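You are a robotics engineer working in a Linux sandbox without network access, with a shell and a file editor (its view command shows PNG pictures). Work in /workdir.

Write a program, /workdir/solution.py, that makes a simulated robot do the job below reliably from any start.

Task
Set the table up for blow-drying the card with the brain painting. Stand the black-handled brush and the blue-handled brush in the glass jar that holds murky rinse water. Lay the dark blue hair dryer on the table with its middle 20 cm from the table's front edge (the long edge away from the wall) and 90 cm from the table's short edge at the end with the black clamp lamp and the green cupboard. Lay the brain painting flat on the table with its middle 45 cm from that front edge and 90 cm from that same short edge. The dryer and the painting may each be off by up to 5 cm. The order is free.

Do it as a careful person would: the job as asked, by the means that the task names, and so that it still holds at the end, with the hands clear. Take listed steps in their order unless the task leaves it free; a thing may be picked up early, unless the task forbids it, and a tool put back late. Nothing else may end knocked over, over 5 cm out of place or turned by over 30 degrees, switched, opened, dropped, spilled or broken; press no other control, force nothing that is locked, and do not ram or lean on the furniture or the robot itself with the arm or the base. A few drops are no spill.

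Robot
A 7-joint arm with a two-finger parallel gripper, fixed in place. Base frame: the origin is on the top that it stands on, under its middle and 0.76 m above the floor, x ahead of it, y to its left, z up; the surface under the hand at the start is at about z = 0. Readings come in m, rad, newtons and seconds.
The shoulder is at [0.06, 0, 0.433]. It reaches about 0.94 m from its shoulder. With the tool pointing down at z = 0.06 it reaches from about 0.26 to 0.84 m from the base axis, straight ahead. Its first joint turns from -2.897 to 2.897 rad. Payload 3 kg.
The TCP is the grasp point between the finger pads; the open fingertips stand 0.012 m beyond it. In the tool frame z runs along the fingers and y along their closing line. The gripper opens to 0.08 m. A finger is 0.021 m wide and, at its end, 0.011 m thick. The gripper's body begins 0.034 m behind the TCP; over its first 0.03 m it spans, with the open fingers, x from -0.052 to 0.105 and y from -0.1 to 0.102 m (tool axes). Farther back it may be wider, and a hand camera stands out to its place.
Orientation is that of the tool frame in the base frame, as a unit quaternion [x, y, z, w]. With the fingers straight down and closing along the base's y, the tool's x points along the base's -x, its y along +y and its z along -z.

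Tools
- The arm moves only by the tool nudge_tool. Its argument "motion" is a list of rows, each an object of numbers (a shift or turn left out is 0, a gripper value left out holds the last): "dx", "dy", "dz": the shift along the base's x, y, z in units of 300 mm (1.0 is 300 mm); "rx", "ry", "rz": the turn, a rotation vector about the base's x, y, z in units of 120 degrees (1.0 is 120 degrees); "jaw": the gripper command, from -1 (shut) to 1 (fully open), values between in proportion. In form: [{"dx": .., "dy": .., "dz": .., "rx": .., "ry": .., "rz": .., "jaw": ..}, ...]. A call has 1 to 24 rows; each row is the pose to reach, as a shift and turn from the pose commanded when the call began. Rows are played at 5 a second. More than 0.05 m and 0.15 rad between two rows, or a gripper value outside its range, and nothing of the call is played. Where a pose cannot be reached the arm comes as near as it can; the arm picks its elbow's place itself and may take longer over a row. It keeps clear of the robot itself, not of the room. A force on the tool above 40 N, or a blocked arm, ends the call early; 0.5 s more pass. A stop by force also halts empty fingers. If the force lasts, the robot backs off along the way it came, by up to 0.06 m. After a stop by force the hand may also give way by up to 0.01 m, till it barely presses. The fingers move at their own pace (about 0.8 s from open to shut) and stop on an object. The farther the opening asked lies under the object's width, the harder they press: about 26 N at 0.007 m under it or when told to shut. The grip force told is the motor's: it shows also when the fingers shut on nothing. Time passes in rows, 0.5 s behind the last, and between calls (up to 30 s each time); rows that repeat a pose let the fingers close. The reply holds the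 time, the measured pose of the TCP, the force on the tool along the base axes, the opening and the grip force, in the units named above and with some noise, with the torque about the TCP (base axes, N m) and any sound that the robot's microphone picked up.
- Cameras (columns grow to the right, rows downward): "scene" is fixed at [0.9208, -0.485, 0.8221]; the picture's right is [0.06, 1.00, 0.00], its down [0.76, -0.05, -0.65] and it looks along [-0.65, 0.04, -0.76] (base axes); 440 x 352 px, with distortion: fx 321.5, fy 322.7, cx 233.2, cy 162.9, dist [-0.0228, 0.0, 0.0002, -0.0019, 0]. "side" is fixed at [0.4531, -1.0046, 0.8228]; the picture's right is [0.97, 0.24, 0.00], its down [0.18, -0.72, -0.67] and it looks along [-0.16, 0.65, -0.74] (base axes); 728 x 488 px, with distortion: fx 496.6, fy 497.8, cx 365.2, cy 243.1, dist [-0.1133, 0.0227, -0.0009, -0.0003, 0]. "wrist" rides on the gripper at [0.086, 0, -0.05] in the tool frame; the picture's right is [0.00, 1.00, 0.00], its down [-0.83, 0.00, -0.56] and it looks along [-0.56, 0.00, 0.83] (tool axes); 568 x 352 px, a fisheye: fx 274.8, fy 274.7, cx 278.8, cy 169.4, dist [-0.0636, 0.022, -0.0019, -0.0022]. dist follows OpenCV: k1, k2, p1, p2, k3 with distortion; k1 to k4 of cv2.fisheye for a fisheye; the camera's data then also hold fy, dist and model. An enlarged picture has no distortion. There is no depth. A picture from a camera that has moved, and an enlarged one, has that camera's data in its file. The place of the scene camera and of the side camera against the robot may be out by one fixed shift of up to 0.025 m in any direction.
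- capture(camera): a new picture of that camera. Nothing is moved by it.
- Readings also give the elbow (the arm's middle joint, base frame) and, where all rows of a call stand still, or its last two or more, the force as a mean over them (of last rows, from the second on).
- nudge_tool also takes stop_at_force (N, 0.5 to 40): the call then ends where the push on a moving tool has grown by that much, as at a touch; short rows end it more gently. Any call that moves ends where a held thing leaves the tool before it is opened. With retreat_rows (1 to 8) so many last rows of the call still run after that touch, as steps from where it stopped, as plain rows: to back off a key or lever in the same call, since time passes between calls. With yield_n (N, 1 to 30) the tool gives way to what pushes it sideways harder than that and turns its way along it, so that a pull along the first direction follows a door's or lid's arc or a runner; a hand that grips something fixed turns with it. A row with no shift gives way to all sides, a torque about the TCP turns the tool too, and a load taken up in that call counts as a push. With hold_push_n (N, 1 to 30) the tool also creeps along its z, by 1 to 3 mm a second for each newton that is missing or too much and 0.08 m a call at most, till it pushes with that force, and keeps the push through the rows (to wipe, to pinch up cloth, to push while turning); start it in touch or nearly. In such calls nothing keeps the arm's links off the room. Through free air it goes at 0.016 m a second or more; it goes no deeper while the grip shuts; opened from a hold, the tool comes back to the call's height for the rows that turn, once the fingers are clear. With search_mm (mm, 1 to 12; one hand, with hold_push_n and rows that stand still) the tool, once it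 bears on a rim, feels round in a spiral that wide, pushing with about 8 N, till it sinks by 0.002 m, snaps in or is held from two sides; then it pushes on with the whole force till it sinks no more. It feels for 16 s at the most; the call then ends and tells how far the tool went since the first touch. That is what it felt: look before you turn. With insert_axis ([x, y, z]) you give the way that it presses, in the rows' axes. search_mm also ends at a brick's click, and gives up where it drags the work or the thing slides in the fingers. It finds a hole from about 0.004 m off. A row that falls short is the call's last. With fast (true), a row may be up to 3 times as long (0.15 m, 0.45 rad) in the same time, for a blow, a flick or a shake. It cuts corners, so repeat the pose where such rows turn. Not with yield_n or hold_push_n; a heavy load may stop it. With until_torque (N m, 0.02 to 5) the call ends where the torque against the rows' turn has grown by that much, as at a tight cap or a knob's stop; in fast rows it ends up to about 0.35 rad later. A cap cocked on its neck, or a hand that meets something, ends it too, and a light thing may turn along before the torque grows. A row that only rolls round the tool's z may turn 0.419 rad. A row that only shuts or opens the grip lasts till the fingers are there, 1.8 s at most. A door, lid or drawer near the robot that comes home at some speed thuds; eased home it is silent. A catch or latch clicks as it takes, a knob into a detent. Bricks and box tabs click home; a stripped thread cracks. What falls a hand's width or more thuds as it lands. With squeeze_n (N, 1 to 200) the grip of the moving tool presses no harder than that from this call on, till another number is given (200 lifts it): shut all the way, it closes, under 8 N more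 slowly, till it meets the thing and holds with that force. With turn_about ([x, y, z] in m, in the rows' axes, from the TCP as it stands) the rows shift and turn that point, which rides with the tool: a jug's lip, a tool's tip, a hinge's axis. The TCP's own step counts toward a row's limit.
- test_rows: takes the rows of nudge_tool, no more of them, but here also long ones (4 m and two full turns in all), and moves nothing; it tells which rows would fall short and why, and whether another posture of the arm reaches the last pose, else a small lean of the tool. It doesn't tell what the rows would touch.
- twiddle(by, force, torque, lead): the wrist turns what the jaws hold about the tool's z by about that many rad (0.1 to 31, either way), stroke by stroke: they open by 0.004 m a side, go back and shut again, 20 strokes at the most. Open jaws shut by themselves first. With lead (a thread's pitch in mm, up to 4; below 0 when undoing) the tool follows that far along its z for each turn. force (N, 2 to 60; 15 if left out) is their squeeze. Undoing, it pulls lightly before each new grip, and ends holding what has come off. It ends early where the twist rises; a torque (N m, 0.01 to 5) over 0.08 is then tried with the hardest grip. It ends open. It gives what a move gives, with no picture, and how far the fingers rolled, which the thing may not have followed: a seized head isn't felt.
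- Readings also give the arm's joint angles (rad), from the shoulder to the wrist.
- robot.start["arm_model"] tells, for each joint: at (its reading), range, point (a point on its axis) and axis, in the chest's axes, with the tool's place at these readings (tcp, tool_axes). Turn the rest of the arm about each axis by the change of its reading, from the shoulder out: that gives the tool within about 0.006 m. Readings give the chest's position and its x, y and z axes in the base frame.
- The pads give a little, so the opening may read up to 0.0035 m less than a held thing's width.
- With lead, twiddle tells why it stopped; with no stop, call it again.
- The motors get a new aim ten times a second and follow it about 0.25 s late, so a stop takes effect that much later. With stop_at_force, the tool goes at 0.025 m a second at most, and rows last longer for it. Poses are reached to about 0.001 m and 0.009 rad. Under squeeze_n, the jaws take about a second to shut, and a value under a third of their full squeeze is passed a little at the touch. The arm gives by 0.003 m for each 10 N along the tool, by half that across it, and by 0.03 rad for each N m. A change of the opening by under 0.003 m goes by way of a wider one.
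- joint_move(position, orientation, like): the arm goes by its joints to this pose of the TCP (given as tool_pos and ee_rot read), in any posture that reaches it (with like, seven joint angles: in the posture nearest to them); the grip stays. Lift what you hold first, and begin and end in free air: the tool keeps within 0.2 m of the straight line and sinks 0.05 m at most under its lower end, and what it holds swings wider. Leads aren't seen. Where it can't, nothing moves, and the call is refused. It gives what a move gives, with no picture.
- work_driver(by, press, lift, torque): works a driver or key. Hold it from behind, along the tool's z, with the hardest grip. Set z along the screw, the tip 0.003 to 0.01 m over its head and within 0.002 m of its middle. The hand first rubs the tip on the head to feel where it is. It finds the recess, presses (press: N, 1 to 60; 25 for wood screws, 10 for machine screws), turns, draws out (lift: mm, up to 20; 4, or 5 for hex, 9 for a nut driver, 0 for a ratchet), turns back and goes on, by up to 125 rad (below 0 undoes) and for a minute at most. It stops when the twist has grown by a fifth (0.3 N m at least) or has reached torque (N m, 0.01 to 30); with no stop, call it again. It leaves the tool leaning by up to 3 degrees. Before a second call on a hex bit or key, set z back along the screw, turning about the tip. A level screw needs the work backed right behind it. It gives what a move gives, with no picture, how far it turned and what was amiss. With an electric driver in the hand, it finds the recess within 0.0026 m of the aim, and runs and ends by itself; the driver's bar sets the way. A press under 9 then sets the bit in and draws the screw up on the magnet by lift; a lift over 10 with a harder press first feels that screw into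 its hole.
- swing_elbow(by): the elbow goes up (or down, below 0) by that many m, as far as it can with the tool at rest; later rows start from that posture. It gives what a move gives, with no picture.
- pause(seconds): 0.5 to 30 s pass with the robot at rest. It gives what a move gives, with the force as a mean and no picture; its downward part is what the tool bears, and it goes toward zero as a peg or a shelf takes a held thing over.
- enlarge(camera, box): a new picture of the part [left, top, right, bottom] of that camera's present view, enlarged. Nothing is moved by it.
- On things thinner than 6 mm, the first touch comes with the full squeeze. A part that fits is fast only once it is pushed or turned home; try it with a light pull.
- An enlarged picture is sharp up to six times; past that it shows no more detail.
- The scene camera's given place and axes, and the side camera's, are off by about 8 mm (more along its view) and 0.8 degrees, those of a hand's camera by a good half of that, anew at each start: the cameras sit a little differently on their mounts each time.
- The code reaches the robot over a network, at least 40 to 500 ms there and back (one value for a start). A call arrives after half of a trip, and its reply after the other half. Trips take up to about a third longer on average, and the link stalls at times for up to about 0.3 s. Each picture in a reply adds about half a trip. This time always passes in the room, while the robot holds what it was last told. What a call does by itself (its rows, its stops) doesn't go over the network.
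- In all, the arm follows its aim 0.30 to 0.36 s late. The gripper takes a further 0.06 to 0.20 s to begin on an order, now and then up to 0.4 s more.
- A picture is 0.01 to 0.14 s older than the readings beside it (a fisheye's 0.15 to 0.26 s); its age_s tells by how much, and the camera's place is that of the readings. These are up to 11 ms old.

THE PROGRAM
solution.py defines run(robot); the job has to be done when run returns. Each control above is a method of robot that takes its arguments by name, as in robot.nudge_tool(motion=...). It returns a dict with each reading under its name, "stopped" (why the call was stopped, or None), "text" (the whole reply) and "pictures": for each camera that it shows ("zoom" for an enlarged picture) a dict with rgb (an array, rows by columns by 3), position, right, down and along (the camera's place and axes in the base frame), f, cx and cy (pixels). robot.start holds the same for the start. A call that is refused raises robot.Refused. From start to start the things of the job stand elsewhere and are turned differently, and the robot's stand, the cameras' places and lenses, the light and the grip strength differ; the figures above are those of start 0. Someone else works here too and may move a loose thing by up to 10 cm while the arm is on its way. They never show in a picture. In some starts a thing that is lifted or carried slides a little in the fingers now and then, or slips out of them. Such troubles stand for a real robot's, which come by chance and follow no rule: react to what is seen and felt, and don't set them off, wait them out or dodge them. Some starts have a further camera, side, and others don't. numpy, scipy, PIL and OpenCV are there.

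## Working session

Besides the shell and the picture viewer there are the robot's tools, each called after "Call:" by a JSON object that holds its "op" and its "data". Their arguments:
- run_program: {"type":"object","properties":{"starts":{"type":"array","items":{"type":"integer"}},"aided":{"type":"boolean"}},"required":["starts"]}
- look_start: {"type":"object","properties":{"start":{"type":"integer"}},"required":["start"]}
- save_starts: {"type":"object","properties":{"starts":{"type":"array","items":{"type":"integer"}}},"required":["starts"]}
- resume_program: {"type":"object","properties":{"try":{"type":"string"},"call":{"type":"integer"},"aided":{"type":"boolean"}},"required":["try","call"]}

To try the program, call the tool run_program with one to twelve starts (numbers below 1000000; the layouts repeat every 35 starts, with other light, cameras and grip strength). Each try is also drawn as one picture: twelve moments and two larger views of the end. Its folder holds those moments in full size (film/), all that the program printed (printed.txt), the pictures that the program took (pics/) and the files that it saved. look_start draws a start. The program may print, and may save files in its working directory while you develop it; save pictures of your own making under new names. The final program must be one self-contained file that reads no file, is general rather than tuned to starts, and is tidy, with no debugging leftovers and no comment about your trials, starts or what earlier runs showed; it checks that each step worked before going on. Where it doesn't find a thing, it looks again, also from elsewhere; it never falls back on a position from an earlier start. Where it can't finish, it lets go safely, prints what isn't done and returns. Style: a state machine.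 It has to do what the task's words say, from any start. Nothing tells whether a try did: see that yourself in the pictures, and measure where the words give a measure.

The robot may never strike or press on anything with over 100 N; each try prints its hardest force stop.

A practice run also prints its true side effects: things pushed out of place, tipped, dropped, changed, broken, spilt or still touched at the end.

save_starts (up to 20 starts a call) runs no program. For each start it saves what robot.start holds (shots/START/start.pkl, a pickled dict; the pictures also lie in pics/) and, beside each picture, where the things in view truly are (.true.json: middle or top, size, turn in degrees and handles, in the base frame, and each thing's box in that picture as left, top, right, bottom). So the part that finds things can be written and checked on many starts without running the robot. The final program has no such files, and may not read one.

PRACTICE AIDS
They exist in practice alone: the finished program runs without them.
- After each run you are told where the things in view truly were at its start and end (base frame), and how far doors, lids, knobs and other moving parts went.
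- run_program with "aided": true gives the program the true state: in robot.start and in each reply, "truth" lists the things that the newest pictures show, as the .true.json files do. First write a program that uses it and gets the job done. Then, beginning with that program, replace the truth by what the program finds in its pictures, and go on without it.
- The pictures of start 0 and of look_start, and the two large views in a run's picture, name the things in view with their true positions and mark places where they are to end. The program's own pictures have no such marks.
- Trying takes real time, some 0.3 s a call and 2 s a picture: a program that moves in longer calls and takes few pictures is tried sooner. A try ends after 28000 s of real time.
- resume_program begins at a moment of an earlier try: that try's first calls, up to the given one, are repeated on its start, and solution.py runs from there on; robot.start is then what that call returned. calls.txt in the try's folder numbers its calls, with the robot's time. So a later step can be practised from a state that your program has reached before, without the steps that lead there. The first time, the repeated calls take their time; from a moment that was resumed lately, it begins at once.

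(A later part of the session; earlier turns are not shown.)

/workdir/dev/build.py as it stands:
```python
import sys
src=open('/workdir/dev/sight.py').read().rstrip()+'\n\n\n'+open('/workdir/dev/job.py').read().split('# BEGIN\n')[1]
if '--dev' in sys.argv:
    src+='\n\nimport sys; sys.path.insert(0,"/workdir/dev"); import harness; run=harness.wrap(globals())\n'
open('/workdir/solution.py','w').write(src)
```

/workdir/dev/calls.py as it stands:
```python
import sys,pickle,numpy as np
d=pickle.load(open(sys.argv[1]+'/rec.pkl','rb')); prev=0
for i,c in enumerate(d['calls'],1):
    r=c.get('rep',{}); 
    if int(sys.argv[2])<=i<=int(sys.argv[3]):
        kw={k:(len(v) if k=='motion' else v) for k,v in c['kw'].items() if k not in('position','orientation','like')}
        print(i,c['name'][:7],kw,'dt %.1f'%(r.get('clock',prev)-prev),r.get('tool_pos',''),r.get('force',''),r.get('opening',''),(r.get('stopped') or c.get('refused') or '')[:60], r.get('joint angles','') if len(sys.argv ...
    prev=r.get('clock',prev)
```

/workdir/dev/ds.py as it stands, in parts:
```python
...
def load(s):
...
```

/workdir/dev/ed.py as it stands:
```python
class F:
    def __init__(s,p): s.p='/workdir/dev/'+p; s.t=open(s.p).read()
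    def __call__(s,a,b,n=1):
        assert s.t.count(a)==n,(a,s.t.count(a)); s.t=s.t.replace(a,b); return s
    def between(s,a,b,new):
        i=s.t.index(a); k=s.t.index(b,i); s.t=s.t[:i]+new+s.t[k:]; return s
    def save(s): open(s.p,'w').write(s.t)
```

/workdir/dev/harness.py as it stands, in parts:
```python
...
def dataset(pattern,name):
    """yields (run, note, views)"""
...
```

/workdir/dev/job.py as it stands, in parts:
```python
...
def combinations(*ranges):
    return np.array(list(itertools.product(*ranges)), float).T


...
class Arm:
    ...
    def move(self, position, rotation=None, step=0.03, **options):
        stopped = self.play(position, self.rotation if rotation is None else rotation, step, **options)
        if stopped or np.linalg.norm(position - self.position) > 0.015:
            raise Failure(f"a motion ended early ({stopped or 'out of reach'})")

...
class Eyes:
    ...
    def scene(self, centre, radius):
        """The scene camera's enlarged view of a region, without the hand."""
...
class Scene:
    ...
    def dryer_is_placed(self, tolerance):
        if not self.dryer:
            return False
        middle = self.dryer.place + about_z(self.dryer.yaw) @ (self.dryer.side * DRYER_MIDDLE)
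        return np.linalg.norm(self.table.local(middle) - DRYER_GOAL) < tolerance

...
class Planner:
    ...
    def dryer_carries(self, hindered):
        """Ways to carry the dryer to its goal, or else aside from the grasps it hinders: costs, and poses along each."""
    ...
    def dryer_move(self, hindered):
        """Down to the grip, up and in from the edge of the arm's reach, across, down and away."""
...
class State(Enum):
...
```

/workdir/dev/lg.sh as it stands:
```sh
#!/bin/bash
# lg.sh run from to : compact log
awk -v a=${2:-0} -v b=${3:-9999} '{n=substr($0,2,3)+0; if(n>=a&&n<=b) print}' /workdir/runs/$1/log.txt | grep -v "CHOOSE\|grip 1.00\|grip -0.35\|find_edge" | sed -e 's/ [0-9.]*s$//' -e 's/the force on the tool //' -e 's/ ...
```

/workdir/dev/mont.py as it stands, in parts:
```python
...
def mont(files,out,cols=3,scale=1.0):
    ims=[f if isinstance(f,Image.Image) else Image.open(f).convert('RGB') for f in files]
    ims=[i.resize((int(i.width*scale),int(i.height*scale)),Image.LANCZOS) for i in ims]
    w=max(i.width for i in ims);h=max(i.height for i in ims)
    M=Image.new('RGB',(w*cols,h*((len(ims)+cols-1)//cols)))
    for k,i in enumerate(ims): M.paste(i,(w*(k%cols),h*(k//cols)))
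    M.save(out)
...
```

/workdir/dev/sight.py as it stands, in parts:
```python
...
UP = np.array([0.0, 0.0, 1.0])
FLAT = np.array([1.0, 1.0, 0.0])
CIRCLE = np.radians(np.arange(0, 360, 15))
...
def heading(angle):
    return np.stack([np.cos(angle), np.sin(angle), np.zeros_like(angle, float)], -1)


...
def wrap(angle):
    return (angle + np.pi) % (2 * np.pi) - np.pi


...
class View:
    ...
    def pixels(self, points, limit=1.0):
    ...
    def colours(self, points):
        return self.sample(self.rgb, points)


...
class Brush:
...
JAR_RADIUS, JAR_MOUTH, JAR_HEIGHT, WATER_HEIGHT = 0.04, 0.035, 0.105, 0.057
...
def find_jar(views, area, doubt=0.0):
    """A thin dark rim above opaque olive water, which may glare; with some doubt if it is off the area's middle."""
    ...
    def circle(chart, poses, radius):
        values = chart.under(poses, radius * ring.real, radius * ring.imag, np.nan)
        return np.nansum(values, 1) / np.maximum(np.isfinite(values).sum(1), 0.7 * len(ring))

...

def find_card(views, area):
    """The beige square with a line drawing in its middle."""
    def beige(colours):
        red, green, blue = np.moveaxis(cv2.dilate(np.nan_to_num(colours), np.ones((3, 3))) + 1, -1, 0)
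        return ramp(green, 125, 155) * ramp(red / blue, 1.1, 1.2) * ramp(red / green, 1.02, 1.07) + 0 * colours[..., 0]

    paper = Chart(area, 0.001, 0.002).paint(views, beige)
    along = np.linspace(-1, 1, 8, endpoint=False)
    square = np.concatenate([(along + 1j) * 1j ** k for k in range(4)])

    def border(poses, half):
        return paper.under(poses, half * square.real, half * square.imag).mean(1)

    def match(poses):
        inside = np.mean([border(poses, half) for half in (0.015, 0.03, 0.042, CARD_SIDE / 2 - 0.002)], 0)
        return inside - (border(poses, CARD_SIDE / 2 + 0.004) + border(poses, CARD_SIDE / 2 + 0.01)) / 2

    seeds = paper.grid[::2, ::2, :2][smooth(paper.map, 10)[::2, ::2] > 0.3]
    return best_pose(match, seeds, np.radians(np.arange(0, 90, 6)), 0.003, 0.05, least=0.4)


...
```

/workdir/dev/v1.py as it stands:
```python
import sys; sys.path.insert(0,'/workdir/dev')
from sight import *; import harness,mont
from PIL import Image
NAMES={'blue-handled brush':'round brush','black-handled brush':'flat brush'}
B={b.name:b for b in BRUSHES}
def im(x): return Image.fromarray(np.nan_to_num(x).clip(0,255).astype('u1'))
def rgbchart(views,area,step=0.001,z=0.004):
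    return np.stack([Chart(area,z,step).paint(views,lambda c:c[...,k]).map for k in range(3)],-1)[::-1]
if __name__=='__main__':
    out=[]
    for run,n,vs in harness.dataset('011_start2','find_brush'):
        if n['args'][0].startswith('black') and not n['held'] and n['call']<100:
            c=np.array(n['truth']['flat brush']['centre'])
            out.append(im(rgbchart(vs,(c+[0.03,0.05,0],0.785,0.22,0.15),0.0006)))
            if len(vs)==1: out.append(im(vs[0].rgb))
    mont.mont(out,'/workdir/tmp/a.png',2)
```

```bash
cd /workdir; dev/lg.sh 017_start25 50 | grep "dryer\|table\|brush b\|standing" | sed -n 1,26p;  grep "table err" runs/017_start25/log.txt; dev/lg.sh 017_start25 560 | grep "dryer"
```

```text
[ 55 82] dryer 10 0.59 err [-4 2 -1]
[ 60 93] dryer 2 0.75 err [-2 4 -2]
[ 71 110] standing blue- 3 0.00 NONE 
[ 71 110] standing black 3 0.01 NONE 
[ 71 110] brush blue- 5 0.89 err [-1 2 0]
[ 71 110] brush black 5 0.85 err [0 2 0]
[ 75 129] brush blue- 1 0.86 err [ 1 -1 0]
[106 191] standing blue- 3 0.98 err [-4 4 0]
[109 196] brush black 1 0.94 err [1 2 0]
[140 261] standing blue- 3 0.75 err [ 4 -3 5]
[140 261] standing black 3 0.64 err [1 4 3]
[144 272] dryer 1 0.54 err [-115 -86 -1]
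[180 337] dryer 10 0.71 err [-1 4 -2]
[184 346] dryer 2 0.79 err [-3 4 -1]
[195 364] standing blue- 3 0.72 err [ 2 -13 6]
[195 364] standing black 3 0.57 err [ 3 -2 5]
[199 375] dryer 1 0.63 err [ 0 -2 -1]
[234 440] dryer 10 0.62 err [-1 7 0]
[238 448] dryer 2 0.80 err [-1 3 -1]
[249 466] standing blue- 3 0.72 err [ 3 -11 7]
[249 466] standing black 3 0.57 err [ 4 -2 6]
[253 476] dryer 1 0.63 err [-1 1 0]
[288 541] dryer 10 0.61 err [-1 7 0]
[292 550] dryer 2 0.80 err [-1 3 -1]
[303 567] standing blue- 3 0.72 err [ 2 -13 7]
[303 567] standing black 3 0.58 err [ 4 -2 6]
[ 26    39]    table err [2. 0.] yaw -0.13
[563 1051] dryer 10 0.61 err [-1 6 -2]
[567 1060] dryer 2 0.79 err [-1 3 -1]
[582 1089] dryer 1 0.64 err [-1 -1 -1]
[617 1151] dryer 10 0.59 err [ 0 2 -3]
[621 1160] dryer 2 0.80 err [ 0 4 -2]
[669 1247] dryer 10 0.60 err [ 1 2 -3]
[673 1256] dryer 2 0.80 err [ 0 4 -2]
```

```bash
cd /workdir; python3 - <<'EOF'
import pickle,numpy as np
d=pickle.load(open('runs/017_start25/rec.pkl','rb'))
for n in d['notes']:
    if n['name']=='find_dryer' and len(n['views'])==2:
        t=n['truth']['hair dryer']; print(n['call'],t['centre'],t['yaw'],t['tilt'],np.round(n['area'][0],3))
EOF
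python3 dev/calls.py runs/017_start25 198 210;  python3 dev/calls.py runs/017_start25 145 155
```

```text
60 [0.555, -0.525, 0.046] 131.0 0 [ 0.497 -0.569  0.   ]
184 [0.423, -0.62, 0.046] 108.0 0 [ 0.354 -0.636  0.   ]
238 [0.409, -0.644, 0.046] 88.0 0 [ 0.337 -0.634  0.   ]
292 [0.42, -0.647, 0.046] 86.0 0 [ 0.348 -0.636  0.   ]
347 [0.412, -0.647, 0.046] 84.0 0 [ 0.341 -0.633  0.   ]
402 [0.42, -0.646, 0.046] 86.0 0 [ 0.348 -0.633  0.   ]
457 [0.413, -0.65, 0.046] 82.0 0 [ 0.342 -0.632  0.   ]
512 [0.41, -0.649, 0.046] 82.0 0 [ 0.34  -0.632  0.   ]
567 [0.411, -0.65, 0.046] 82.0 0 [ 0.34  -0.633  0.   ]
621 [0.396, -0.676, 0.046] 52.0 0 [ 0.343 -0.628  0.   ]
673 [0.396, -0.676, 0.046] 52.0 0 [ 0.343 -0.628  0.   ]
198 pause {'seconds': 0.5} dt 1.3 [0.3682, -0.69, 0.203] [0.3, -0.3, -0.2] 0.0802  
199 capture {'camera': 'wrist'} dt 0.0     
200 nudge_t {'motion': 3} dt 2.4 [0.3682, -0.6899, 0.2029] [-1.0, -0.6, -0.7] 0.0802  
201 nudge_t {'motion': 16, 'stop_at_force': 5} dt 7.8 [0.3627, -0.6681, 0.0449] [0.4, 0.6, 1.1] 0.0802  
202 nudge_t {'motion': 3} dt 2.4 [0.3627, -0.6681, 0.045] [-0.5, 0.6, 0.3] 0.0646  
203 nudge_t {'motion': 7} dt 2.3 [0.361, -0.6681, 0.0943] [0.2, 0.4, -4.2] 0.0643  
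204 nudge_t {'motion': 7} dt 2.4 [0.3483, -0.6659, 0.0952] [0.2, -0.5, -3.8] 0.0643  
205 nudge_t {'motion': 7} dt 2.5 [0.3329, -0.66, 0.0939] [0.8, -0.2, -4.9] 0.0643  
206 nudge_t {'motion': 7} dt 2.4 [0.3183, -0.6567, 0.0945] [-0.8, 0.3, -4.7] 0.0643  
207 nudge_t {'motion': 7, 'stop_at_force': 7} dt 3.3 [0.3188, -0.6586, 0.0446] [0.1, -0.1, -1.8] 0.0641 stopped in row 7: the force on the tool changed by as much a 
208 nudge_t {'motion': 3} dt 2.2 [0.319, -0.6586, 0.0446] [0.8, 0.4, -0.3] 0.08  
209 nudge_t {'motion': 8} dt 2.5 [0.3038, -0.6757, 0.2021] [0.6, 0.5, 0.3] 0.08  
210 joint_m {} dt 2.6 [0.0803, -0.4931, 0.2842] [-0.2, 0.3, 0.1] 0.08  
145 nudge_t {'motion': 3} dt 2.4 [0.5317, -0.6088, 0.2027] [0.7, -1.0, 0.1] 0.0801  
146 nudge_t {'motion': 16, 'stop_at_force': 5} dt 7.8 [0.5183, -0.5932, 0.0457] [1.0, -0.9, -0.9] 0.0801  
147 nudge_t {'motion': 3} dt 2.0 [0.5182, -0.5933, 0.0458] [0.7, 0.1, -0.9] 0.0646  
148 nudge_t {'motion': 7} dt 2.6 [0.5187, -0.5896, 0.0941] [-0.3, 0.6, -5.2] 0.0639  
149 nudge_t {'motion': 8} dt 2.8 [0.45, -0.6139, 0.0935] [-0.8, -0.9, -4.9] 0.0639  
150 nudge_t {'motion': 8} dt 2.5 [0.3855, -0.6352, 0.0952] [0.1, 1.0, -4.7] 0.0639  
151 nudge_t {'motion': 8} dt 2.6 [0.3189, -0.6576, 0.095] [-0.9, 0.1, -3.9] 0.0639  
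152 nudge_t {'motion': 7, 'stop_at_force': 7} dt 3.3 [0.3187, -0.6585, 0.0452] [0.5, 1.5, -1.2] 0.0639 stopped in row 7: the force on the tool changed by as much a 
153 nudge_t {'motion': 3} dt 1.8 [0.3191, -0.6587, 0.0455] [1.0, -0.3, 1.0] 0.0802  
154 nudge_t {'motion': 8} dt 2.6 [0.304, -0.676, 0.2029] [0.1, -0.7, 0.5] 0.0802  
155 joint_m {} dt 2.4 [0.2305, -0.5952, 0.2421] [-0.1, 0.7, -0.9] 0.0802  
```

```bash
cd /workdir/dev; python3 - <<'EOF'
from v1 import *
out=[]
for r,n,vs in harness.dataset('017_start25','find_dryer'):
    if len(vs)>2 and n['call'] in(55,180,288,617):
        c,y,_,_=n['area']; out.append(im(rgbchart(vs,(c+0.3*heading(y)+0.05*heading(y+1.57),y,0.5,0.4),0.0016)))
mont.mont(out,'/workdir/tmp/a.png',2)
EOF
ls ../runs/017_start25/film | head -20
```

```text
00_0s.png
01_37s.png
02_90s.png
03_142s.png
04_208s.png
05_290s.png
06_453s.png
07_624s.png
08_772s.png
09_903s.png
10_1121s.png
11_1274s.png
```

View /workdir/tmp/a.png

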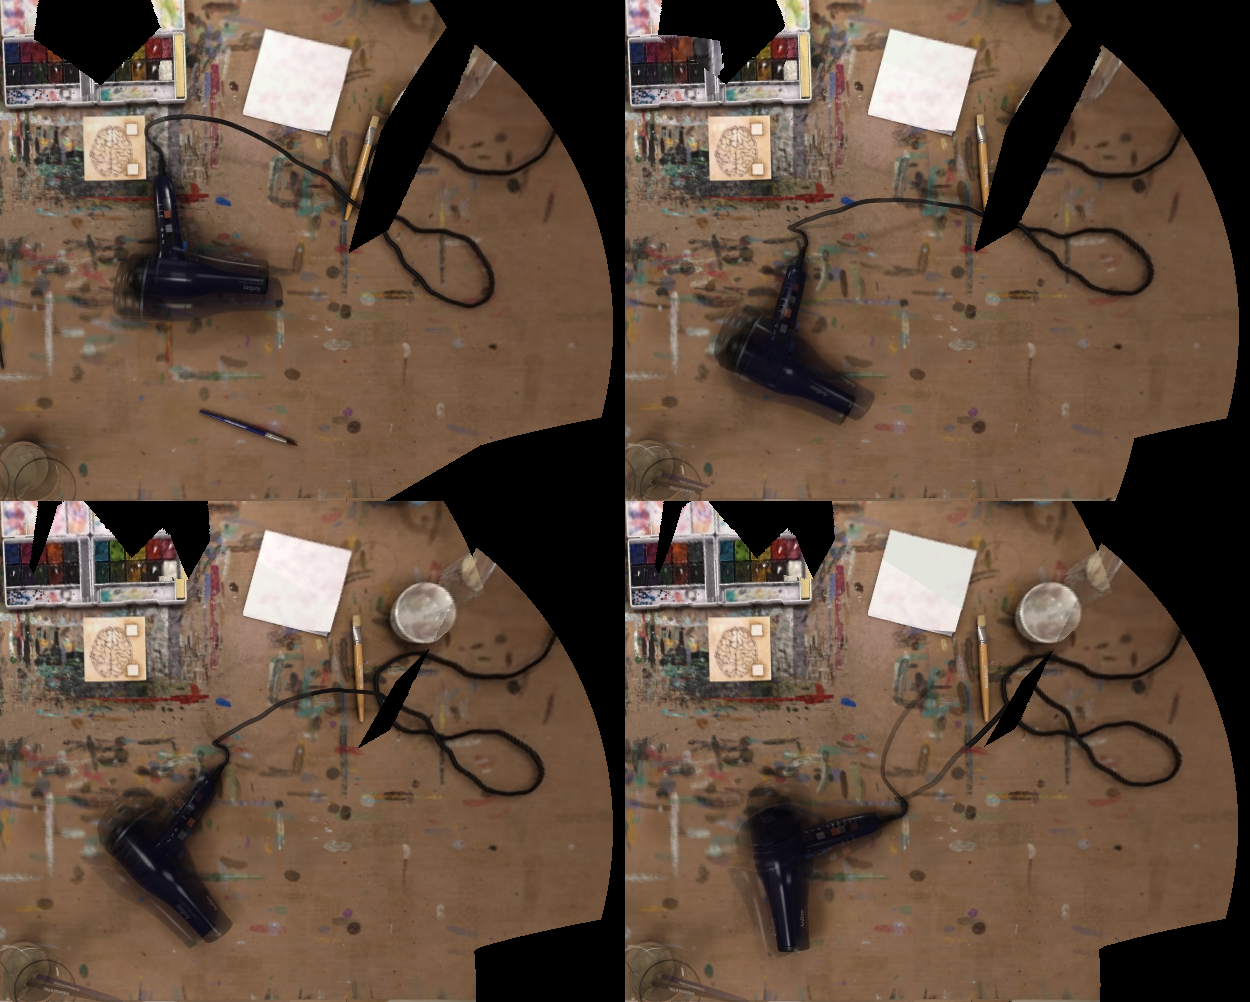

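```bash
cd /workdir/dev; python3 - <<'EOF'
from ed import F
j=F('job.py')
j('''    def dryer_carries(self, hindered):
        """Ways to carry the dryer to its goal, or else aside from the grasps it hinders: costs, and poses along each."""
''','''    def dryer_carries(self, hindered, turning):
        """Ways to carry the dryer to its goal, or else aside from the grasps it hinders: costs, and poses along each.

        Turning points the handle, and with it the cord, away from the card's goal.
        """
''')
j('''        spot, handle, lift = combinations(range(len(spots)), np.radians(np.arange(-180, 46, 15)), (0.05, 0.13, 0.22))
        turn = handle - wrap(seen.yaw - table.yaw - seen.side * np.radians(81))
''','''        present = wrap(seen.yaw - table.yaw - seen.side * np.radians(81))
        spot, handle, lift = combinations(
            range(len(spots)), np.radians(np.arange(-180, 46, 15)) if turning else [present], (0.05, 0.13, 0.22))
        turn = handle - present
''')
j('def dryer_move(self, hindered):','def dryer_move(self, hindered, turning):')
j('self.dryer_carries(hindered)','self.dryer_carries(hindered, turning)')
j('''            self.path = planner.dryer_move(hindered)
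''','''            sprung_back = self.dryer_lays >= 2 and scene.dryer_is_placed(0.12) and not hindered
            self.path = planner.dryer_move(hindered, turning=not sprung_back)
''')
j('self.failures = self.choices = self.idle_surveys = 0','self.failures = self.choices = self.idle_surveys = self.dryer_lays = 0')
j('''        arm.move(path.positions[-1])
        return State.SURVEY
''','''        arm.move(path.positions[-1])
        self.dryer_lays += 1
        return State.SURVEY
''')
j.save()
F('p1.py')('P.dryer_move(way)','P.dryer_move(way,True)').save()
EOF
cd ..; python3 dev/build.py --dev
```

```text
(no output)
```

Call:
{"op": "run_program", "data": {"starts": [60,27,28,29,32,33,34], "aided": true}}

```text
start 60: the program ran to its end; ended at 577 s after 359 calls; force stops 0; side effects: none; picture: runs/018_start60/film.png
truly, at the start (base frame, m): flat brush middle [0.231, -0.364, 0.004], turned 55.0 degrees; rinse water jar middle [0.089, -0.576, 0.053], turned 43.0 degrees; round brush middle [0.386, -0.789, 0.004], turned -65.0 degrees; hair dryer middle [0.555, -0.525, 0.046], turned 131.0 degrees; work table front strip top [0.265, -0.654, 0.0], turned -45.0 degrees; brain painting middle [0.553, -0.32, 0.001]; paint-stained table middle top [0.439, -0.368, 0.0], turned -45.0 degrees
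truly, at the end (base frame, m): flat brush middle [0.105, -0.586, 0.088], turned -178.0 degrees; rinse water jar middle [0.089, -0.576, 0.053], turned 43.0 degrees; round brush middle [0.099, -0.578, 0.076], turned 175.0 degrees; hair dryer middle [0.397, -0.672, 0.046], turned 87.0 degrees; work table front strip top [0.265, -0.654, 0.0], turned -45.0 degrees; brain painting middle [0.563, -0.49, 0.001]; paint-stained table middle top [0.439, -0.368, 0.0], turned -45.0 degrees; dryer filter lid middle [0.331, -0.556, 0.047], turned to -0.0 degrees (shut 0.0, open 110.0); cool shot button middle [0.386, -0.64, 0.031], slid to -0.0 (shut 0.0, open 0.004); dryer speed switch middle [0.412, -0.618, 0.045], slid to -0.0 (shut 0.0, open 0.016); dryer heat switch middle [0.432, -0.615, 0.041], slid to 0.016 (shut 0.0, open 0.016)
truly, parts that move: dryer filter lid turns from 0 (shut) to 110 (open) degrees: -0 at the start, -0 to -0 on the way, -0 at the end; dryer speed switch slides from 0 (shut) to 16 (open) mm: -0 at the start, -0 to -0 on the way, -0 at the end; cool shot button slides from 0 (shut) to 4 (open) mm: -0 at the start, -0 to -0 on the way, -0 at the end; dryer heat switch slides from 0 (shut) to 16 (open) mm: 16 at the start, 16 to 16 on the way, 16 at the end; black lamp head turns from -25 (shut) to 40 (open) degrees: -0 at the start, -0 to -0 on the way, -0 at the end; white lamp head turns from -25 (shut) to 40 (open) degrees: -0 at the start, -0 to -0 on the way, -0 at the end
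Done.

start 27: the program ran to its end; ended at 462 s after 248 calls; force stops 0; side effects: none; picture: runs/018_start27/film.png
truly, at the start (base frame, m): flat brush middle [0.4, -0.339, 0.004], turned -158.0 degrees; rinse water jar middle [0.088, -0.549, 0.053], turned -173.0 degrees; round brush middle [0.228, -0.665, 0.004], turned 101.0 degrees; hair dryer middle [0.627, -0.506, 0.046], turned 128.0 degrees; work table front strip top [0.265, -0.654, 0.0], turned -45.0 degrees; brain painting middle [0.553, -0.32, 0.001]; paint-stained table middle top [0.438, -0.368, 0.0], turned -45.0 degrees; black lamp head middle [0.442, -0.039, 0.422], turned to -0.0 degrees (shut -25.0, open 40.0); dryer filter lid middle [0.502, -0.462, 0.047], turned to -0.0 degrees (shut 0.0, open 110.0)
truly, at the end (base frame, m): flat brush middle [0.096, -0.534, 0.087], turned -142.0 degrees; rinse water jar middle [0.088, -0.549, 0.053], turned -173.0 degrees; round brush middle [0.103, -0.538, 0.082], turned -139.0 degrees; hair dryer middle [0.394, -0.681, 0.046], turned 53.0 degrees; work table front strip top [0.265, -0.654, 0.0], turned -45.0 degrees; brain painting middle [0.567, -0.497, 0.001]; paint-stained table middle top [0.438, -0.368, 0.0], turned -45.0 degrees; dryer filter lid middle [0.404, -0.548, 0.047], turned to -0.0 degrees (shut 0.0, open 110.0); cool shot button middle [0.402, -0.648, 0.031], slid to -0.0 (shut 0.0, open 0.004); dryer speed switch middle [0.437, -0.645, 0.045], slid to -0.0 (shut 0.0, open 0.016)
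truly, parts that move: black lamp head turns from -25 (shut) to 40 (open) degrees: -0 at the start, -0 to -0 on the way, -0 at the end; dryer filter lid turns from 0 (shut) to 110 (open) degrees: -0 at the start, -0 to -0 on the way, -0 at the end; dryer speed switch slides from 0 (shut) to 16 (open) mm: -0 at the start, -0 to -0 on the way, -0 at the end; dryer heat switch slides from 0 (shut) to 16 (open) mm: 16 at the start, 16 to 16 on the way, 16 at the end; white lamp head turns from -25 (shut) to 40 (open) degrees: -0 at the start, -0 to -0 on the way, -0 at the end; cool shot button slides from 0 (shut) to 4 (open) mm: -0 at the start, -0 to -0 on the way, -0 at the end
Done.

start 28: the program ran to its end; ended at 727 s after 365 calls; force stops 0; side effects: none; picture: runs/018_start28/film.png
truly, at the start (base frame, m): flat brush middle [0.25, -0.405, 0.004], turned 106.0 degrees; rinse water jar middle [-0.009, -0.426, 0.053], turned -6.0 degrees; round brush middle [0.181, -0.597, 0.004], turned -128.0 degrees; hair dryer middle [0.58, -0.512, 0.046], turned 122.0 degrees; work table front strip top [0.265, -0.654, 0.0], turned -45.0 degrees; brain painting middle [0.553, -0.32, 0.001]; paint-stained table middle top [0.439, -0.368, 0.0], turned -45.0 degrees; white lamp head middle [0.846, -0.311, 0.442], turned to -0.0 degrees (shut -25.0, open 40.0); black lamp head middle [0.442, -0.039, 0.422], turned to -0.0 degrees (shut -25.0, open 40.0); bottle cap middle [0.781, -0.067, 0.099], turned -44.0 degrees; bottle cap middle [0.728, -0.014, 0.099], turned -30.0 degrees; viridian paint pan middle [0.623, -0.228, 0.008], turned -43.0 degrees; olive green paint pan middle [0.641, -0.244, 0.008], turned -43.0 degrees; turquoise paint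 pan middle [0.648, -0.202, 0.008], turned -43.0 degrees; lime green paint pan middle [0.666, -0.219, 0.008], turned -43.0 degrees; yellow ochre paint pan middle [0.659, -0.261, 0.008], turned -43.0 degrees
truly, at the end (base frame, m): flat brush middle [0.002, -0.44, 0.087], turned 114.0 degrees; rinse water jar middle [-0.009, -0.426, 0.053], turned -6.0 degrees; round brush middle [-0.028, -0.433, 0.083], turned 19.0 degrees; hair dryer middle [0.395, -0.676, 0.046], turned 108.0 degrees; work table front strip top [0.265, -0.654, 0.0], turned -45.0 degrees; brain painting middle [0.559, -0.494, 0.001]; paint-stained table middle top [0.439, -0.368, 0.0], turned -45.0 degrees; dryer filter lid middle [0.293, -0.591, 0.047], turned to -0.0 degrees (shut 0.0, open 110.0)
truly, parts that move: white lamp head turns from -25 (shut) to 40 (open) degrees: -0 at the start, -0 to -0 on the way, -0 at the end; black lamp head turns from -25 (shut) to 40 (open) degrees: -0 at the start, -0 to -0 on the way, -0 at the end; dryer filter lid turns from 0 (shut) to 110 (open) degrees: -0 at the start, -0 to -0 on the way, -0 at the end; dryer speed switch slides from 0 (shut) to 16 (open) mm: -0 at the start, -0 to -0 on the way, -0 at the end; cool shot button slides from 0 (shut) to 4 (open) mm: -0 at the start, -0 to -0 on the way, -0 at the end; dryer heat switch slides from 0 (shut) to 16 (open) mm: 16 at the start, 16 to 16 on the way, 16 at the end
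Done.

start 29: the program ran to its end; ended at 493 s after 258 calls; force stops 0; side effects: none; picture: runs/018_start29/film.png
truly, at the start (base frame, m): flat brush middle [0.329, -0.443, 0.004], turned -48.0 degrees; rinse water jar middle [0.141, -0.472, 0.053], turned -104.0 degrees; round brush middle [0.25, -0.767, 0.004], turned -18.0 degrees; hair dryer middle [0.586, -0.486, 0.046], turned -48.0 degrees; work table front strip top [0.265, -0.654, 0.0], turned -45.0 degrees; brain painting middle [0.553, -0.32, 0.001]; paint-stained table middle top [0.439, -0.368, 0.0], turned -45.0 degrees
truly, at the end (base frame, m): flat brush middle [0.123, -0.471, 0.087], turned 28.0 degrees; rinse water jar middle [0.141, -0.472, 0.053], turned -104.0 degrees; round brush middle [0.124, -0.479, 0.082], turned 27.0 degrees; hair dryer middle [0.389, -0.679, 0.046], turned 21.0 degrees; work table front strip top [0.265, -0.654, 0.0], turned -45.0 degrees; brain painting middle [0.565, -0.495, 0.001]; paint-stained table middle top [0.439, -0.368, 0.0], turned -45.0 degrees; dryer filter lid middle [0.468, -0.572, 0.047], turned to -0.0 degrees (shut 0.0, open 110.0); cool shot button middle [0.414, -0.655, 0.031], slid to -0.0 (shut 0.0, open 0.004); dryer speed switch middle [0.445, -0.671, 0.045], slid to -0.0 (shut 0.0, open 0.016)
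truly, parts that move: black lamp head turns from -25 (shut) to 40 (open) degrees: -0 at the start, -0 to -0 on the way, -0 at the end; dryer speed switch slides from 0 (shut) to 16 (open) mm: -0 at the start, -0 to -0 on the way, -0 at the end; dryer heat switch slides from 0 (shut) to 16 (open) mm: 16 at the start, 16 to 16 on the way, 16 at the end; cool shot button slides from 0 (shut) to 4 (open) mm: -0 at the start, -0 to -0 on the way, -0 at the end; dryer filter lid turns from 0 (shut) to 110 (open) degrees: -0 at the start, -0 to -0 on the way, -0 at the end; white lamp head turns from -25 (shut) to 40 (open) degrees: -0 at the start, -0 to -0 on the way, -0 at the end
Done.

start 32: the program ran to its end; ended at 477 s after 250 calls; force stops 0; side effects: none; picture: runs/018_start32/film.png
truly, at the start (base frame, m): flat brush middle [0.294, -0.333, 0.004], turned -13.0 degrees; rinse water jar middle [0.012, -0.523, 0.053], turned 155.0 degrees; round brush middle [0.184, -0.67, 0.004], turned -84.0 degrees; hair dryer middle [0.529, -0.579, 0.046], turned 64.0 degrees; work table front strip top [0.265, -0.654, 0.0], turned -45.0 degrees; brain painting middle [0.553, -0.32, 0.001]; paint-stained table middle top [0.439, -0.368, 0.0], turned -45.0 degrees
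truly, at the end (base frame, m): flat brush middle [0.03, -0.53, 0.088], turned -164.0 degrees; rinse water jar middle [0.012, -0.523, 0.053], turned 155.0 degrees; round brush middle [0.021, -0.523, 0.076], turned -172.0 degrees; hair dryer middle [0.392, -0.681, 0.046], turned 53.0 degrees; work table front strip top [0.265, -0.654, 0.0], turned -45.0 degrees; brain painting middle [0.564, -0.499, 0.001]; paint-stained table middle top [0.439, -0.368, 0.0], turned -45.0 degrees
truly, parts that move: dryer filter lid turns from 0 (shut) to 110 (open) degrees: -0 at the start, -0 to -0 on the way, -0 at the end; cool shot button slides from 0 (shut) to 4 (open) mm: -0 at the start, -0 to -0 on the way, -0 at the end; dryer speed switch slides from 0 (shut) to 16 (open) mm: -0 at the start, -0 to -0 on the way, -0 at the end; dryer heat switch slides from 0 (shut) to 16 (open) mm: 16 at the start, 16 to 16 on the way, 16 at the end; white lamp head turns from -25 (shut) to 40 (open) degrees: -0 at the start, -0 to -0 on the way, -0 at the end; black lamp head turns from -25 (shut) to 40 (open) degrees: -0 at the start, -0 to -0 on the way, -0 at the end
Done.

start 33: the program ran to its end; ended at 589 s after 317 calls; force stops 0; side effects: none; picture: runs/018_start33/film.png
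truly, at the start (base frame, m): flat brush middle [0.246, -0.379, 0.004], turned 21.0 degrees; rinse water jar middle [0.019, -0.444, 0.053], turned 163.0 degrees; round brush middle [0.238, -0.645, 0.004], turned 103.0 degrees; hair dryer middle [0.525, -0.51, 0.046], turned 84.0 degrees; work table front strip top [0.265, -0.654, 0.0], turned -45.0 degrees; brain painting middle [0.553, -0.32, 0.001]; paint-stained table middle top [0.439, -0.368, 0.0], turned -45.0 degrees; black lamp head middle [0.442, -0.039, 0.422], turned to -0.0 degrees (shut -25.0, open 40.0); white lamp head middle [0.846, -0.311, 0.442], turned to -0.0 degrees (shut -25.0, open 40.0); bottle cap middle [0.728, -0.014, 0.099], turned -30.0 degrees; bottle cap middle [0.781, -0.067, 0.099], turned -44.0 degrees; bottle cap middle [0.675, 0.039, 0.099], turned -30.0 degrees; black paint bottle middle [0.728, -0.014, 0.052], turned -30.0 degrees; red oxide paint bottle middle [0.781, -0.067, 0.052], turned -44.0 degrees; teal paint bottle middle [0.675, 0.039, 0.052], turned -30.0 degrees; speckled paint box lid middle [0.636, -0.083, 0.009], turned to 180.0 degrees (shut 0.0, open 180.0)
truly, at the end (base frame, m): flat brush middle [0.003, -0.424, 0.096], turned -79.0 degrees; rinse water jar middle [0.019, -0.444, 0.053], turned 163.0 degrees; round brush middle [0.011, -0.423, 0.085], turned -69.0 degrees; hair dryer middle [0.393, -0.678, 0.046], turned 22.0 degrees; work table front strip top [0.265, -0.654, 0.0], turned -45.0 degrees; brain painting middle [0.566, -0.497, 0.001]; paint-stained table middle top [0.439, -0.368, 0.0], turned -45.0 degrees
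truly, parts that move: black lamp head turns from -25 (shut) to 40 (open) degrees: -0 at the start, -0 to -0 on the way, -0 at the end; white lamp head turns from -25 (shut) to 40 (open) degrees: -0 at the start, -0 to -0 on the way, -0 at the end; speckled paint box lid turns from 0 (shut) to 180 (open) degrees: 180 at the start, 180 to 180 on the way, 180 at the end; dryer filter lid turns from 0 (shut) to 110 (open) degrees: -0 at the start, -0 to -0 on the way, -0 at the end; dryer speed switch slides from 0 (shut) to 16 (open) mm: -0 at the start, -0 to -0 on the way, -0 at the end; dryer heat switch slides from 0 (shut) to 16 (open) mm: 16 at the start, 16 to 16 on the way, 16 at the end; cool shot button slides from 0 (shut) to 4 (open) mm: -0 at the start, -0 to -0 on the way, -0 at the end
GRASP_BRUSH: the fingers have not closed on the black-handled brush
Done.

start 34: the program ran to its end; ended at 535 s after 316 calls; force stops 0; side effects: none; picture: runs/018_start34/film.png
truly, at the start (base frame, m): flat brush middle [0.357, -0.459, 0.004], turned -126.0 degrees; rinse water jar middle [0.02, -0.338, 0.053], turned 105.0 degrees; round brush middle [0.111, -0.479, 0.004], turned 24.0 degrees; hair dryer middle [0.656, -0.53, 0.046], turned 45.0 degrees; work table front strip top [0.265, -0.654, 0.0], turned -45.0 degrees; brain painting middle [0.553, -0.32, 0.001]; paint-stained table middle top [0.439, -0.368, 0.0], turned -45.0 degrees; black lamp head middle [0.442, -0.039, 0.422], turned to -0.0 degrees (shut -25.0, open 40.0)
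truly, at the end (base frame, m): flat brush middle [0.038, -0.336, 0.088], turned -146.0 degrees; rinse water jar middle [0.02, -0.338, 0.053], turned 105.0 degrees; round brush middle [0.037, -0.329, 0.082], turned -149.0 degrees; hair dryer middle [0.394, -0.679, 0.046], turned 36.0 degrees; work table front strip top [0.265, -0.654, 0.0], turned -45.0 degrees; brain painting middle [0.565, -0.497, 0.001]; paint-stained table middle top [0.439, -0.368, 0.0], turned -45.0 degrees
truly, parts that move: black lamp head turns from -25 (shut) to 40 (open) degrees: -0 at the start, -0 to -0 on the way, -0 at the end; dryer filter lid turns from 0 (shut) to 110 (open) degrees: -0 at the start, -0 to -0 on the way, -0 at the end; cool shot button slides from 0 (shut) to 4 (open) mm: -0 at the start, -0 to -0 on the way, -0 at the end; dryer speed switch slides from 0 (shut) to 16 (open) mm: -0 at the start, -0 to -0 on the way, -0 at the end; dryer heat switch slides from 0 (shut) to 16 (open) mm: 16 at the start, 16 to 16 on the way, 16 at the end; white lamp head turns from -25 (shut) to 40 (open) degrees: -0 at the start, -0 to -0 on the way, -0 at the end
Done.
```

```bash
cd /workdir; python3 dev/chk.py 018; cat > dev/v5.py <<'EOF'
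# last survey chart around the card of runs
from v1 import *
out=[]
for pat in sys.argv[1:]:
    last={}
    for r,n,vs in harness.dataset(pat,'find_card'):
        if len(vs)>2: last[r]=(n,vs)
    for r,(n,vs) in last.items():
        c,y,_,_=n['area']; x=np.nan_to_num(rgbchart(vs,(c+0.2*heading(y)+0.05*heading(y+1.57),y,0.3,0.3),0.0022)).clip(0,255).astype('u1').copy()
        cv2.putText(x,r,(3,12),0,0.4,(0,255,0)); out.append(Image.fromarray(x))
mont.mont(out,'/workdir/tmp/a.png',6)
EOF
cd dev; python3 v5.py '016*' '017*' '018*'
```

```text
start27 TSgbgbdlScS 85:jar1=0.06N 88:jar1=0.06N 119:jar1=0.07N 122:jar1=0.07N
start28 TSgbgbdlSdlSdlScS 
start29 TSgbgbdlScS 
start32 TSgbgbdlScS 
start33 TSgbg!SgbdlScS 86:held None 182:held None
start34 TSgbFgbdlScS 
start60 TSgbgbdlSdlSdlScS 
```

View /workdir/tmp/a.png

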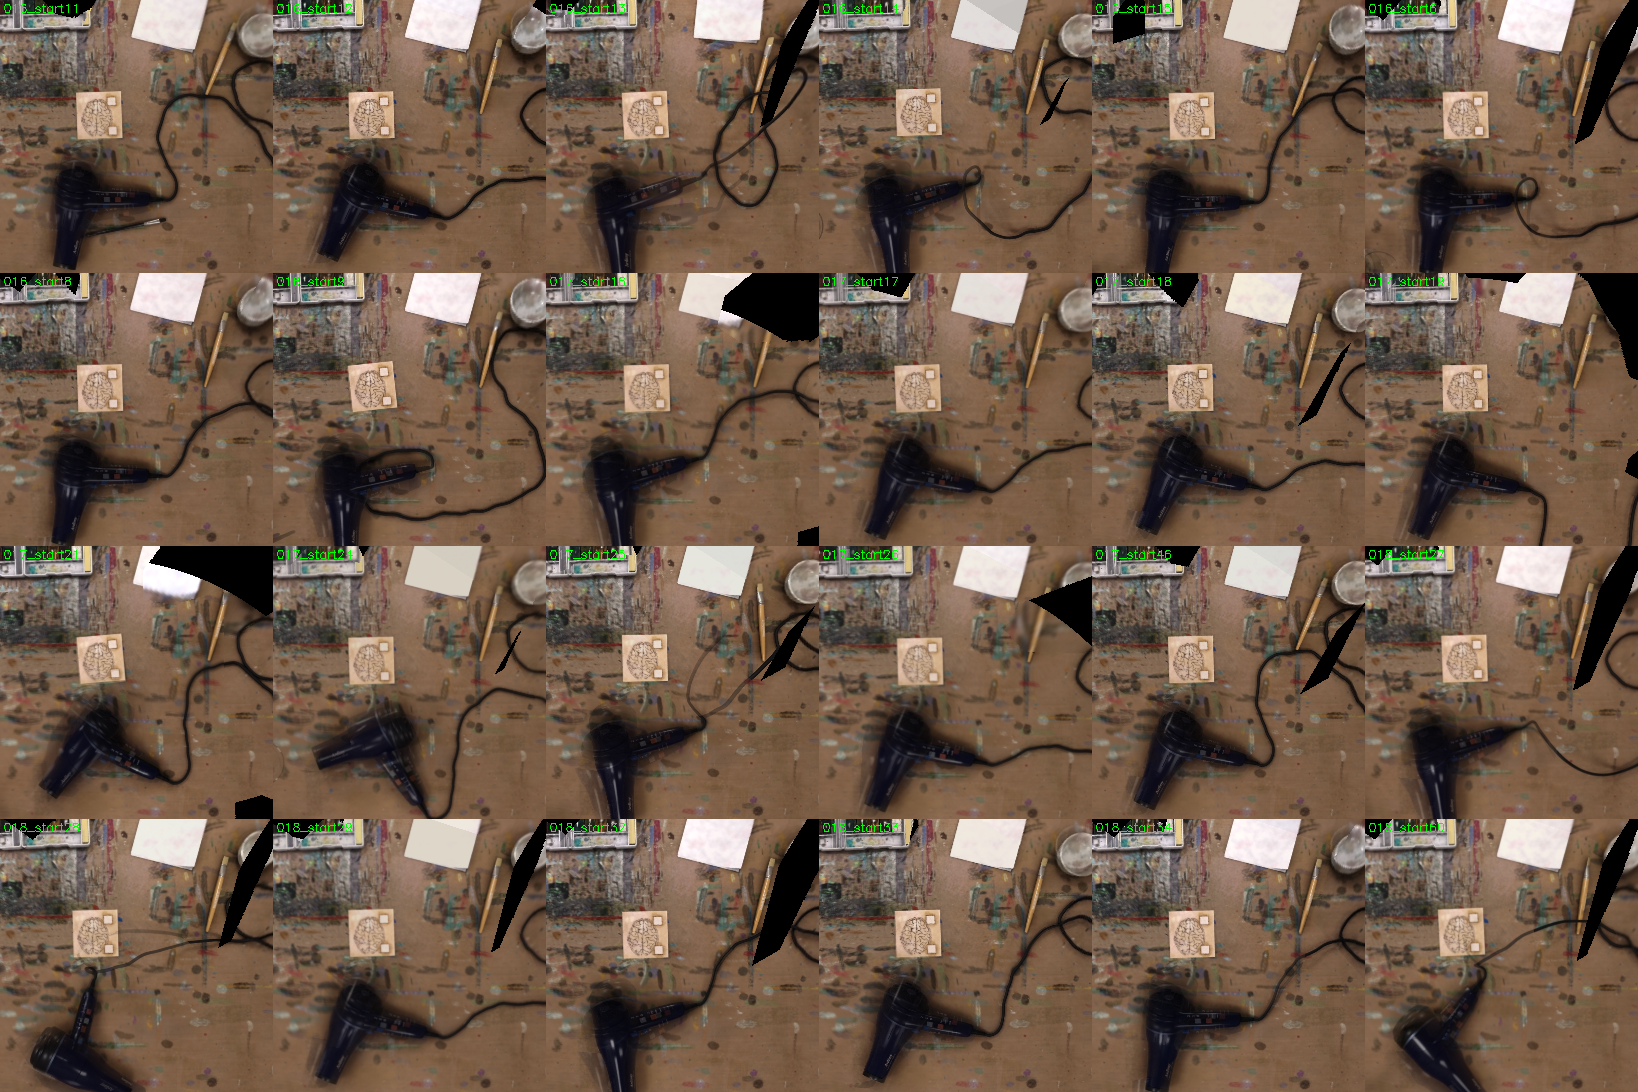

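```bash
cd /workdir/dev; python3 - <<'EOF'
from v1 import *
import sight
out=[]
for r,n,vs in harness.dataset('018_start27','find_jar'):
    if len(vs)==1:
        x=np.nan_to_num(vs[0].rgb).clip(0,255).astype('u1').copy()
        c=np.array(n['truth']['rinse water jar']['centre'])*FLAT
        for p in vs[0].pixels((c+JAR_HEIGHT*UP+JAR_MOUTH*heading(CIRCLE))[None])[0][::3]: cv2.circle(x,tuple(int(a) for a in p),1,(0,255,0),-1)
        out.append(Image.fromarray(x)); print(vs[0].place,x.shape); sight.find_jar(vs,n['area'],0.35)
        print([vs[0].colours((c+h*UP)[None,None])[0,0] for h in (0.057,0.03,0.015)])
for r,n,vs in harness.dataset('018_start33','hold'):
    out.append(im(vs[0].rgb))
mont.mont(out,'/workdir/tmp/a.png',3)
EOF
```

```text
[ 0.90021778 -0.61114756  0.8753871 ] (351, 440, 3)
[array([233.64168, 239.56213, 237.9363 ], dtype=float32), array([88.694855, 73.83664 , 58.855263], dtype=float32), array([79.11053 , 68.64316 , 58.222122], dtype=float32)]
[ 0.90021778 -0.61114756  0.8753871 ] (351, 440, 3)
[array([54.52474 , 44.167732, 41.441994], dtype=float32), array([87.772255, 72.287544, 55.993042], dtype=float32), array([89.4128  , 77.04928 , 61.530422], dtype=float32)]
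[ 0.90021778 -0.61114756  0.8753871 ] (351, 440, 3)
[array([232.66423, 237.4709 , 238.2237 ], dtype=float32), array([90.80249, 74.99368, 59.92449], dtype=float32), array([84.36306, 74.82359, 64.24431], dtype=float32)]
[ 0.90021778 -0.61114756  0.8753871 ] (351, 440, 3)
[array([241.47726, 247.19388, 248.0137 ], dtype=float32), array([91.41217 , 76.657364, 60.574913], dtype=float32), array([78.488434, 67.51445 , 55.945557], dtype=float32)]
```

View /workdir/tmp/a.png

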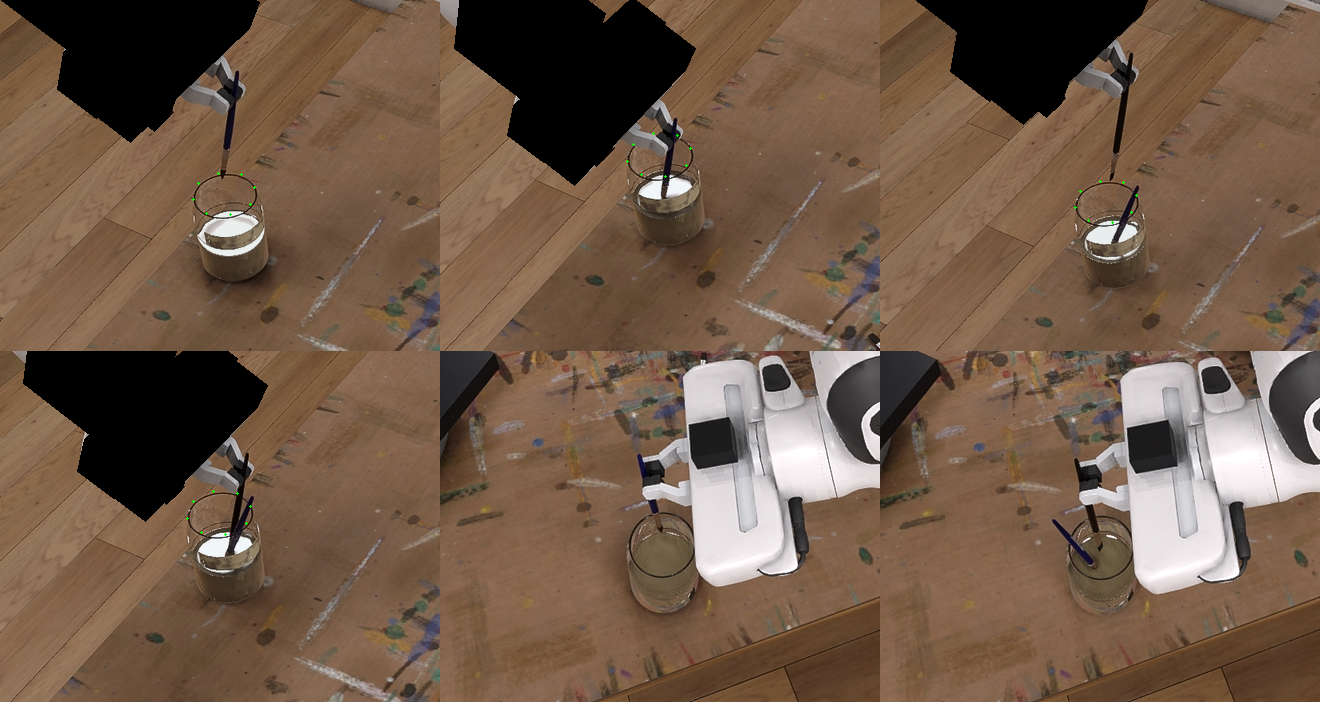

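```bash
cd /workdir; grep -h "find_held" runs/01[4-8]*/log.txt | awk '{s=$0; sub(/.*find_held/,"",s); print s}' | grep -v "swing -\?[012] " ; cat dev/h2.py dev/j1.py
```

```text
 score 0.00 None true-believed [-2. -0.  2.] open 0.0047
 score 0.00 None true-believed [6. 1. 2.] open 0.0050
 score 0.00 None true-believed [2. 0. 1.] open 0.0048
 score 0.24 None true-believed [1. 0. 1.] open 0.0055
 score 0.83 swing -33 true-believed [-3. -0. 25.] open 0.0052
 score 0.00 None true-believed [-70.  -0. -11.] open 0.0068
 score 0.91 swing -16 true-believed [-2.  0. 13.] open 0.0054
 score 0.95 swing -3 true-believed [0. 1. 0.] open 0.0056
 score 0.88 swing -23 true-believed [-4. -0. 24.] open 0.0046
 score 0.88 swing -6 true-believed [ 3. -0.  0.] open 0.0054
 score 0.00 None true-believed [0. 0. 0.] open 0.0051
 score 0.00 None true-believed [1. 0. 1.] open 0.0047
import sight,job
from j1 import *
for k,(run,n,vs) in enumerate(harness.dataset(sys.argv[1],'hold')):
    v=vs[0]; p,R=n['hand']; name,tip,d=n['hold']; b=B[name]
    fits=[]; bf=sight.best_fit
    def g(*a):
        r=bf(*a); fits.append(r); return r
    sight.best_fit=g
    pinch=np.array([0,0,0.009]); ahead=np.linalg.norm(tip-pinch)
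    r=find_held(v,p+R@pinch,np.array([R@d,np.cross(R[:,1],R@d)]),ahead-b.tip+FERRULE[0])
    sight.best_fit=bf
    c=np.array(n['truth']['rinse water jar']['centre']); area=(c*FLAT,0,.16,.16)
    m0=margins(vs,area,c)
    for box in job.hand_boxes(0.006): v.hide(p+np.array(list(itertools.product(*box.T)))@R.T)
    print(run[4:],n['call'],'swing %.0f off %.1f score %.2f'%(np.degrees(fits[0][0][0]),fits[0][0][1]*1000,fits[0][1]),'jar %.2f/%.2f %d'%m0,'-> %.2f/%.2f %d'%margins(vs,area,c),margins.info)
import sight
from v1 import *
def margins(vs,area,c):
    got={}
    def bp(score,seeds,yaws,*a,**k): got.update(score=score,seeds=seeds,yaws=yaws,a=a)
    keep=sight.best_pose; sight.best_pose=bp; sight.find_jar(vs,area); sight.best_pose=keep
    near=lambda p:(np.linalg.norm(p[:,:2]-c[:2],axis=1)<0.012)
    tr=best_fit(lambda p:got['score'](p)*near(p),np.array([[*c[:2],0]]),(0.002,0.002,0))
    f=keep(lambda p:got['score'](p)*~near(p),got['seeds'],got['yaws'],0.0015,0.0,least=-1)
    margins.info=[]
    for p in (tr[0],[*f.place[:2],0]) if f else ():
        got['score'](np.array([p])); margins.info.append(sight.find_jar.info)
    return tr[1],(f.score if f else 0),np.linalg.norm(tr[0][:2]-c[:2])*1000
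if __name__=='__main__':
    out=[]
    for run,n,vs in harness.dataset(sys.argv[1],'find_jar'):
        if len(sys.argv)>2 and len(vs)!=int(sys.argv[2]): continue
        out.append('%s:%d n%d %.2f/%.2f e%d'%(run.split('start')[1],n['call'],len(vs),*margins(vs,n['area'],np.array(n['truth']['rinse water jar']['centre']))))
    print(' | '.join(out))
```

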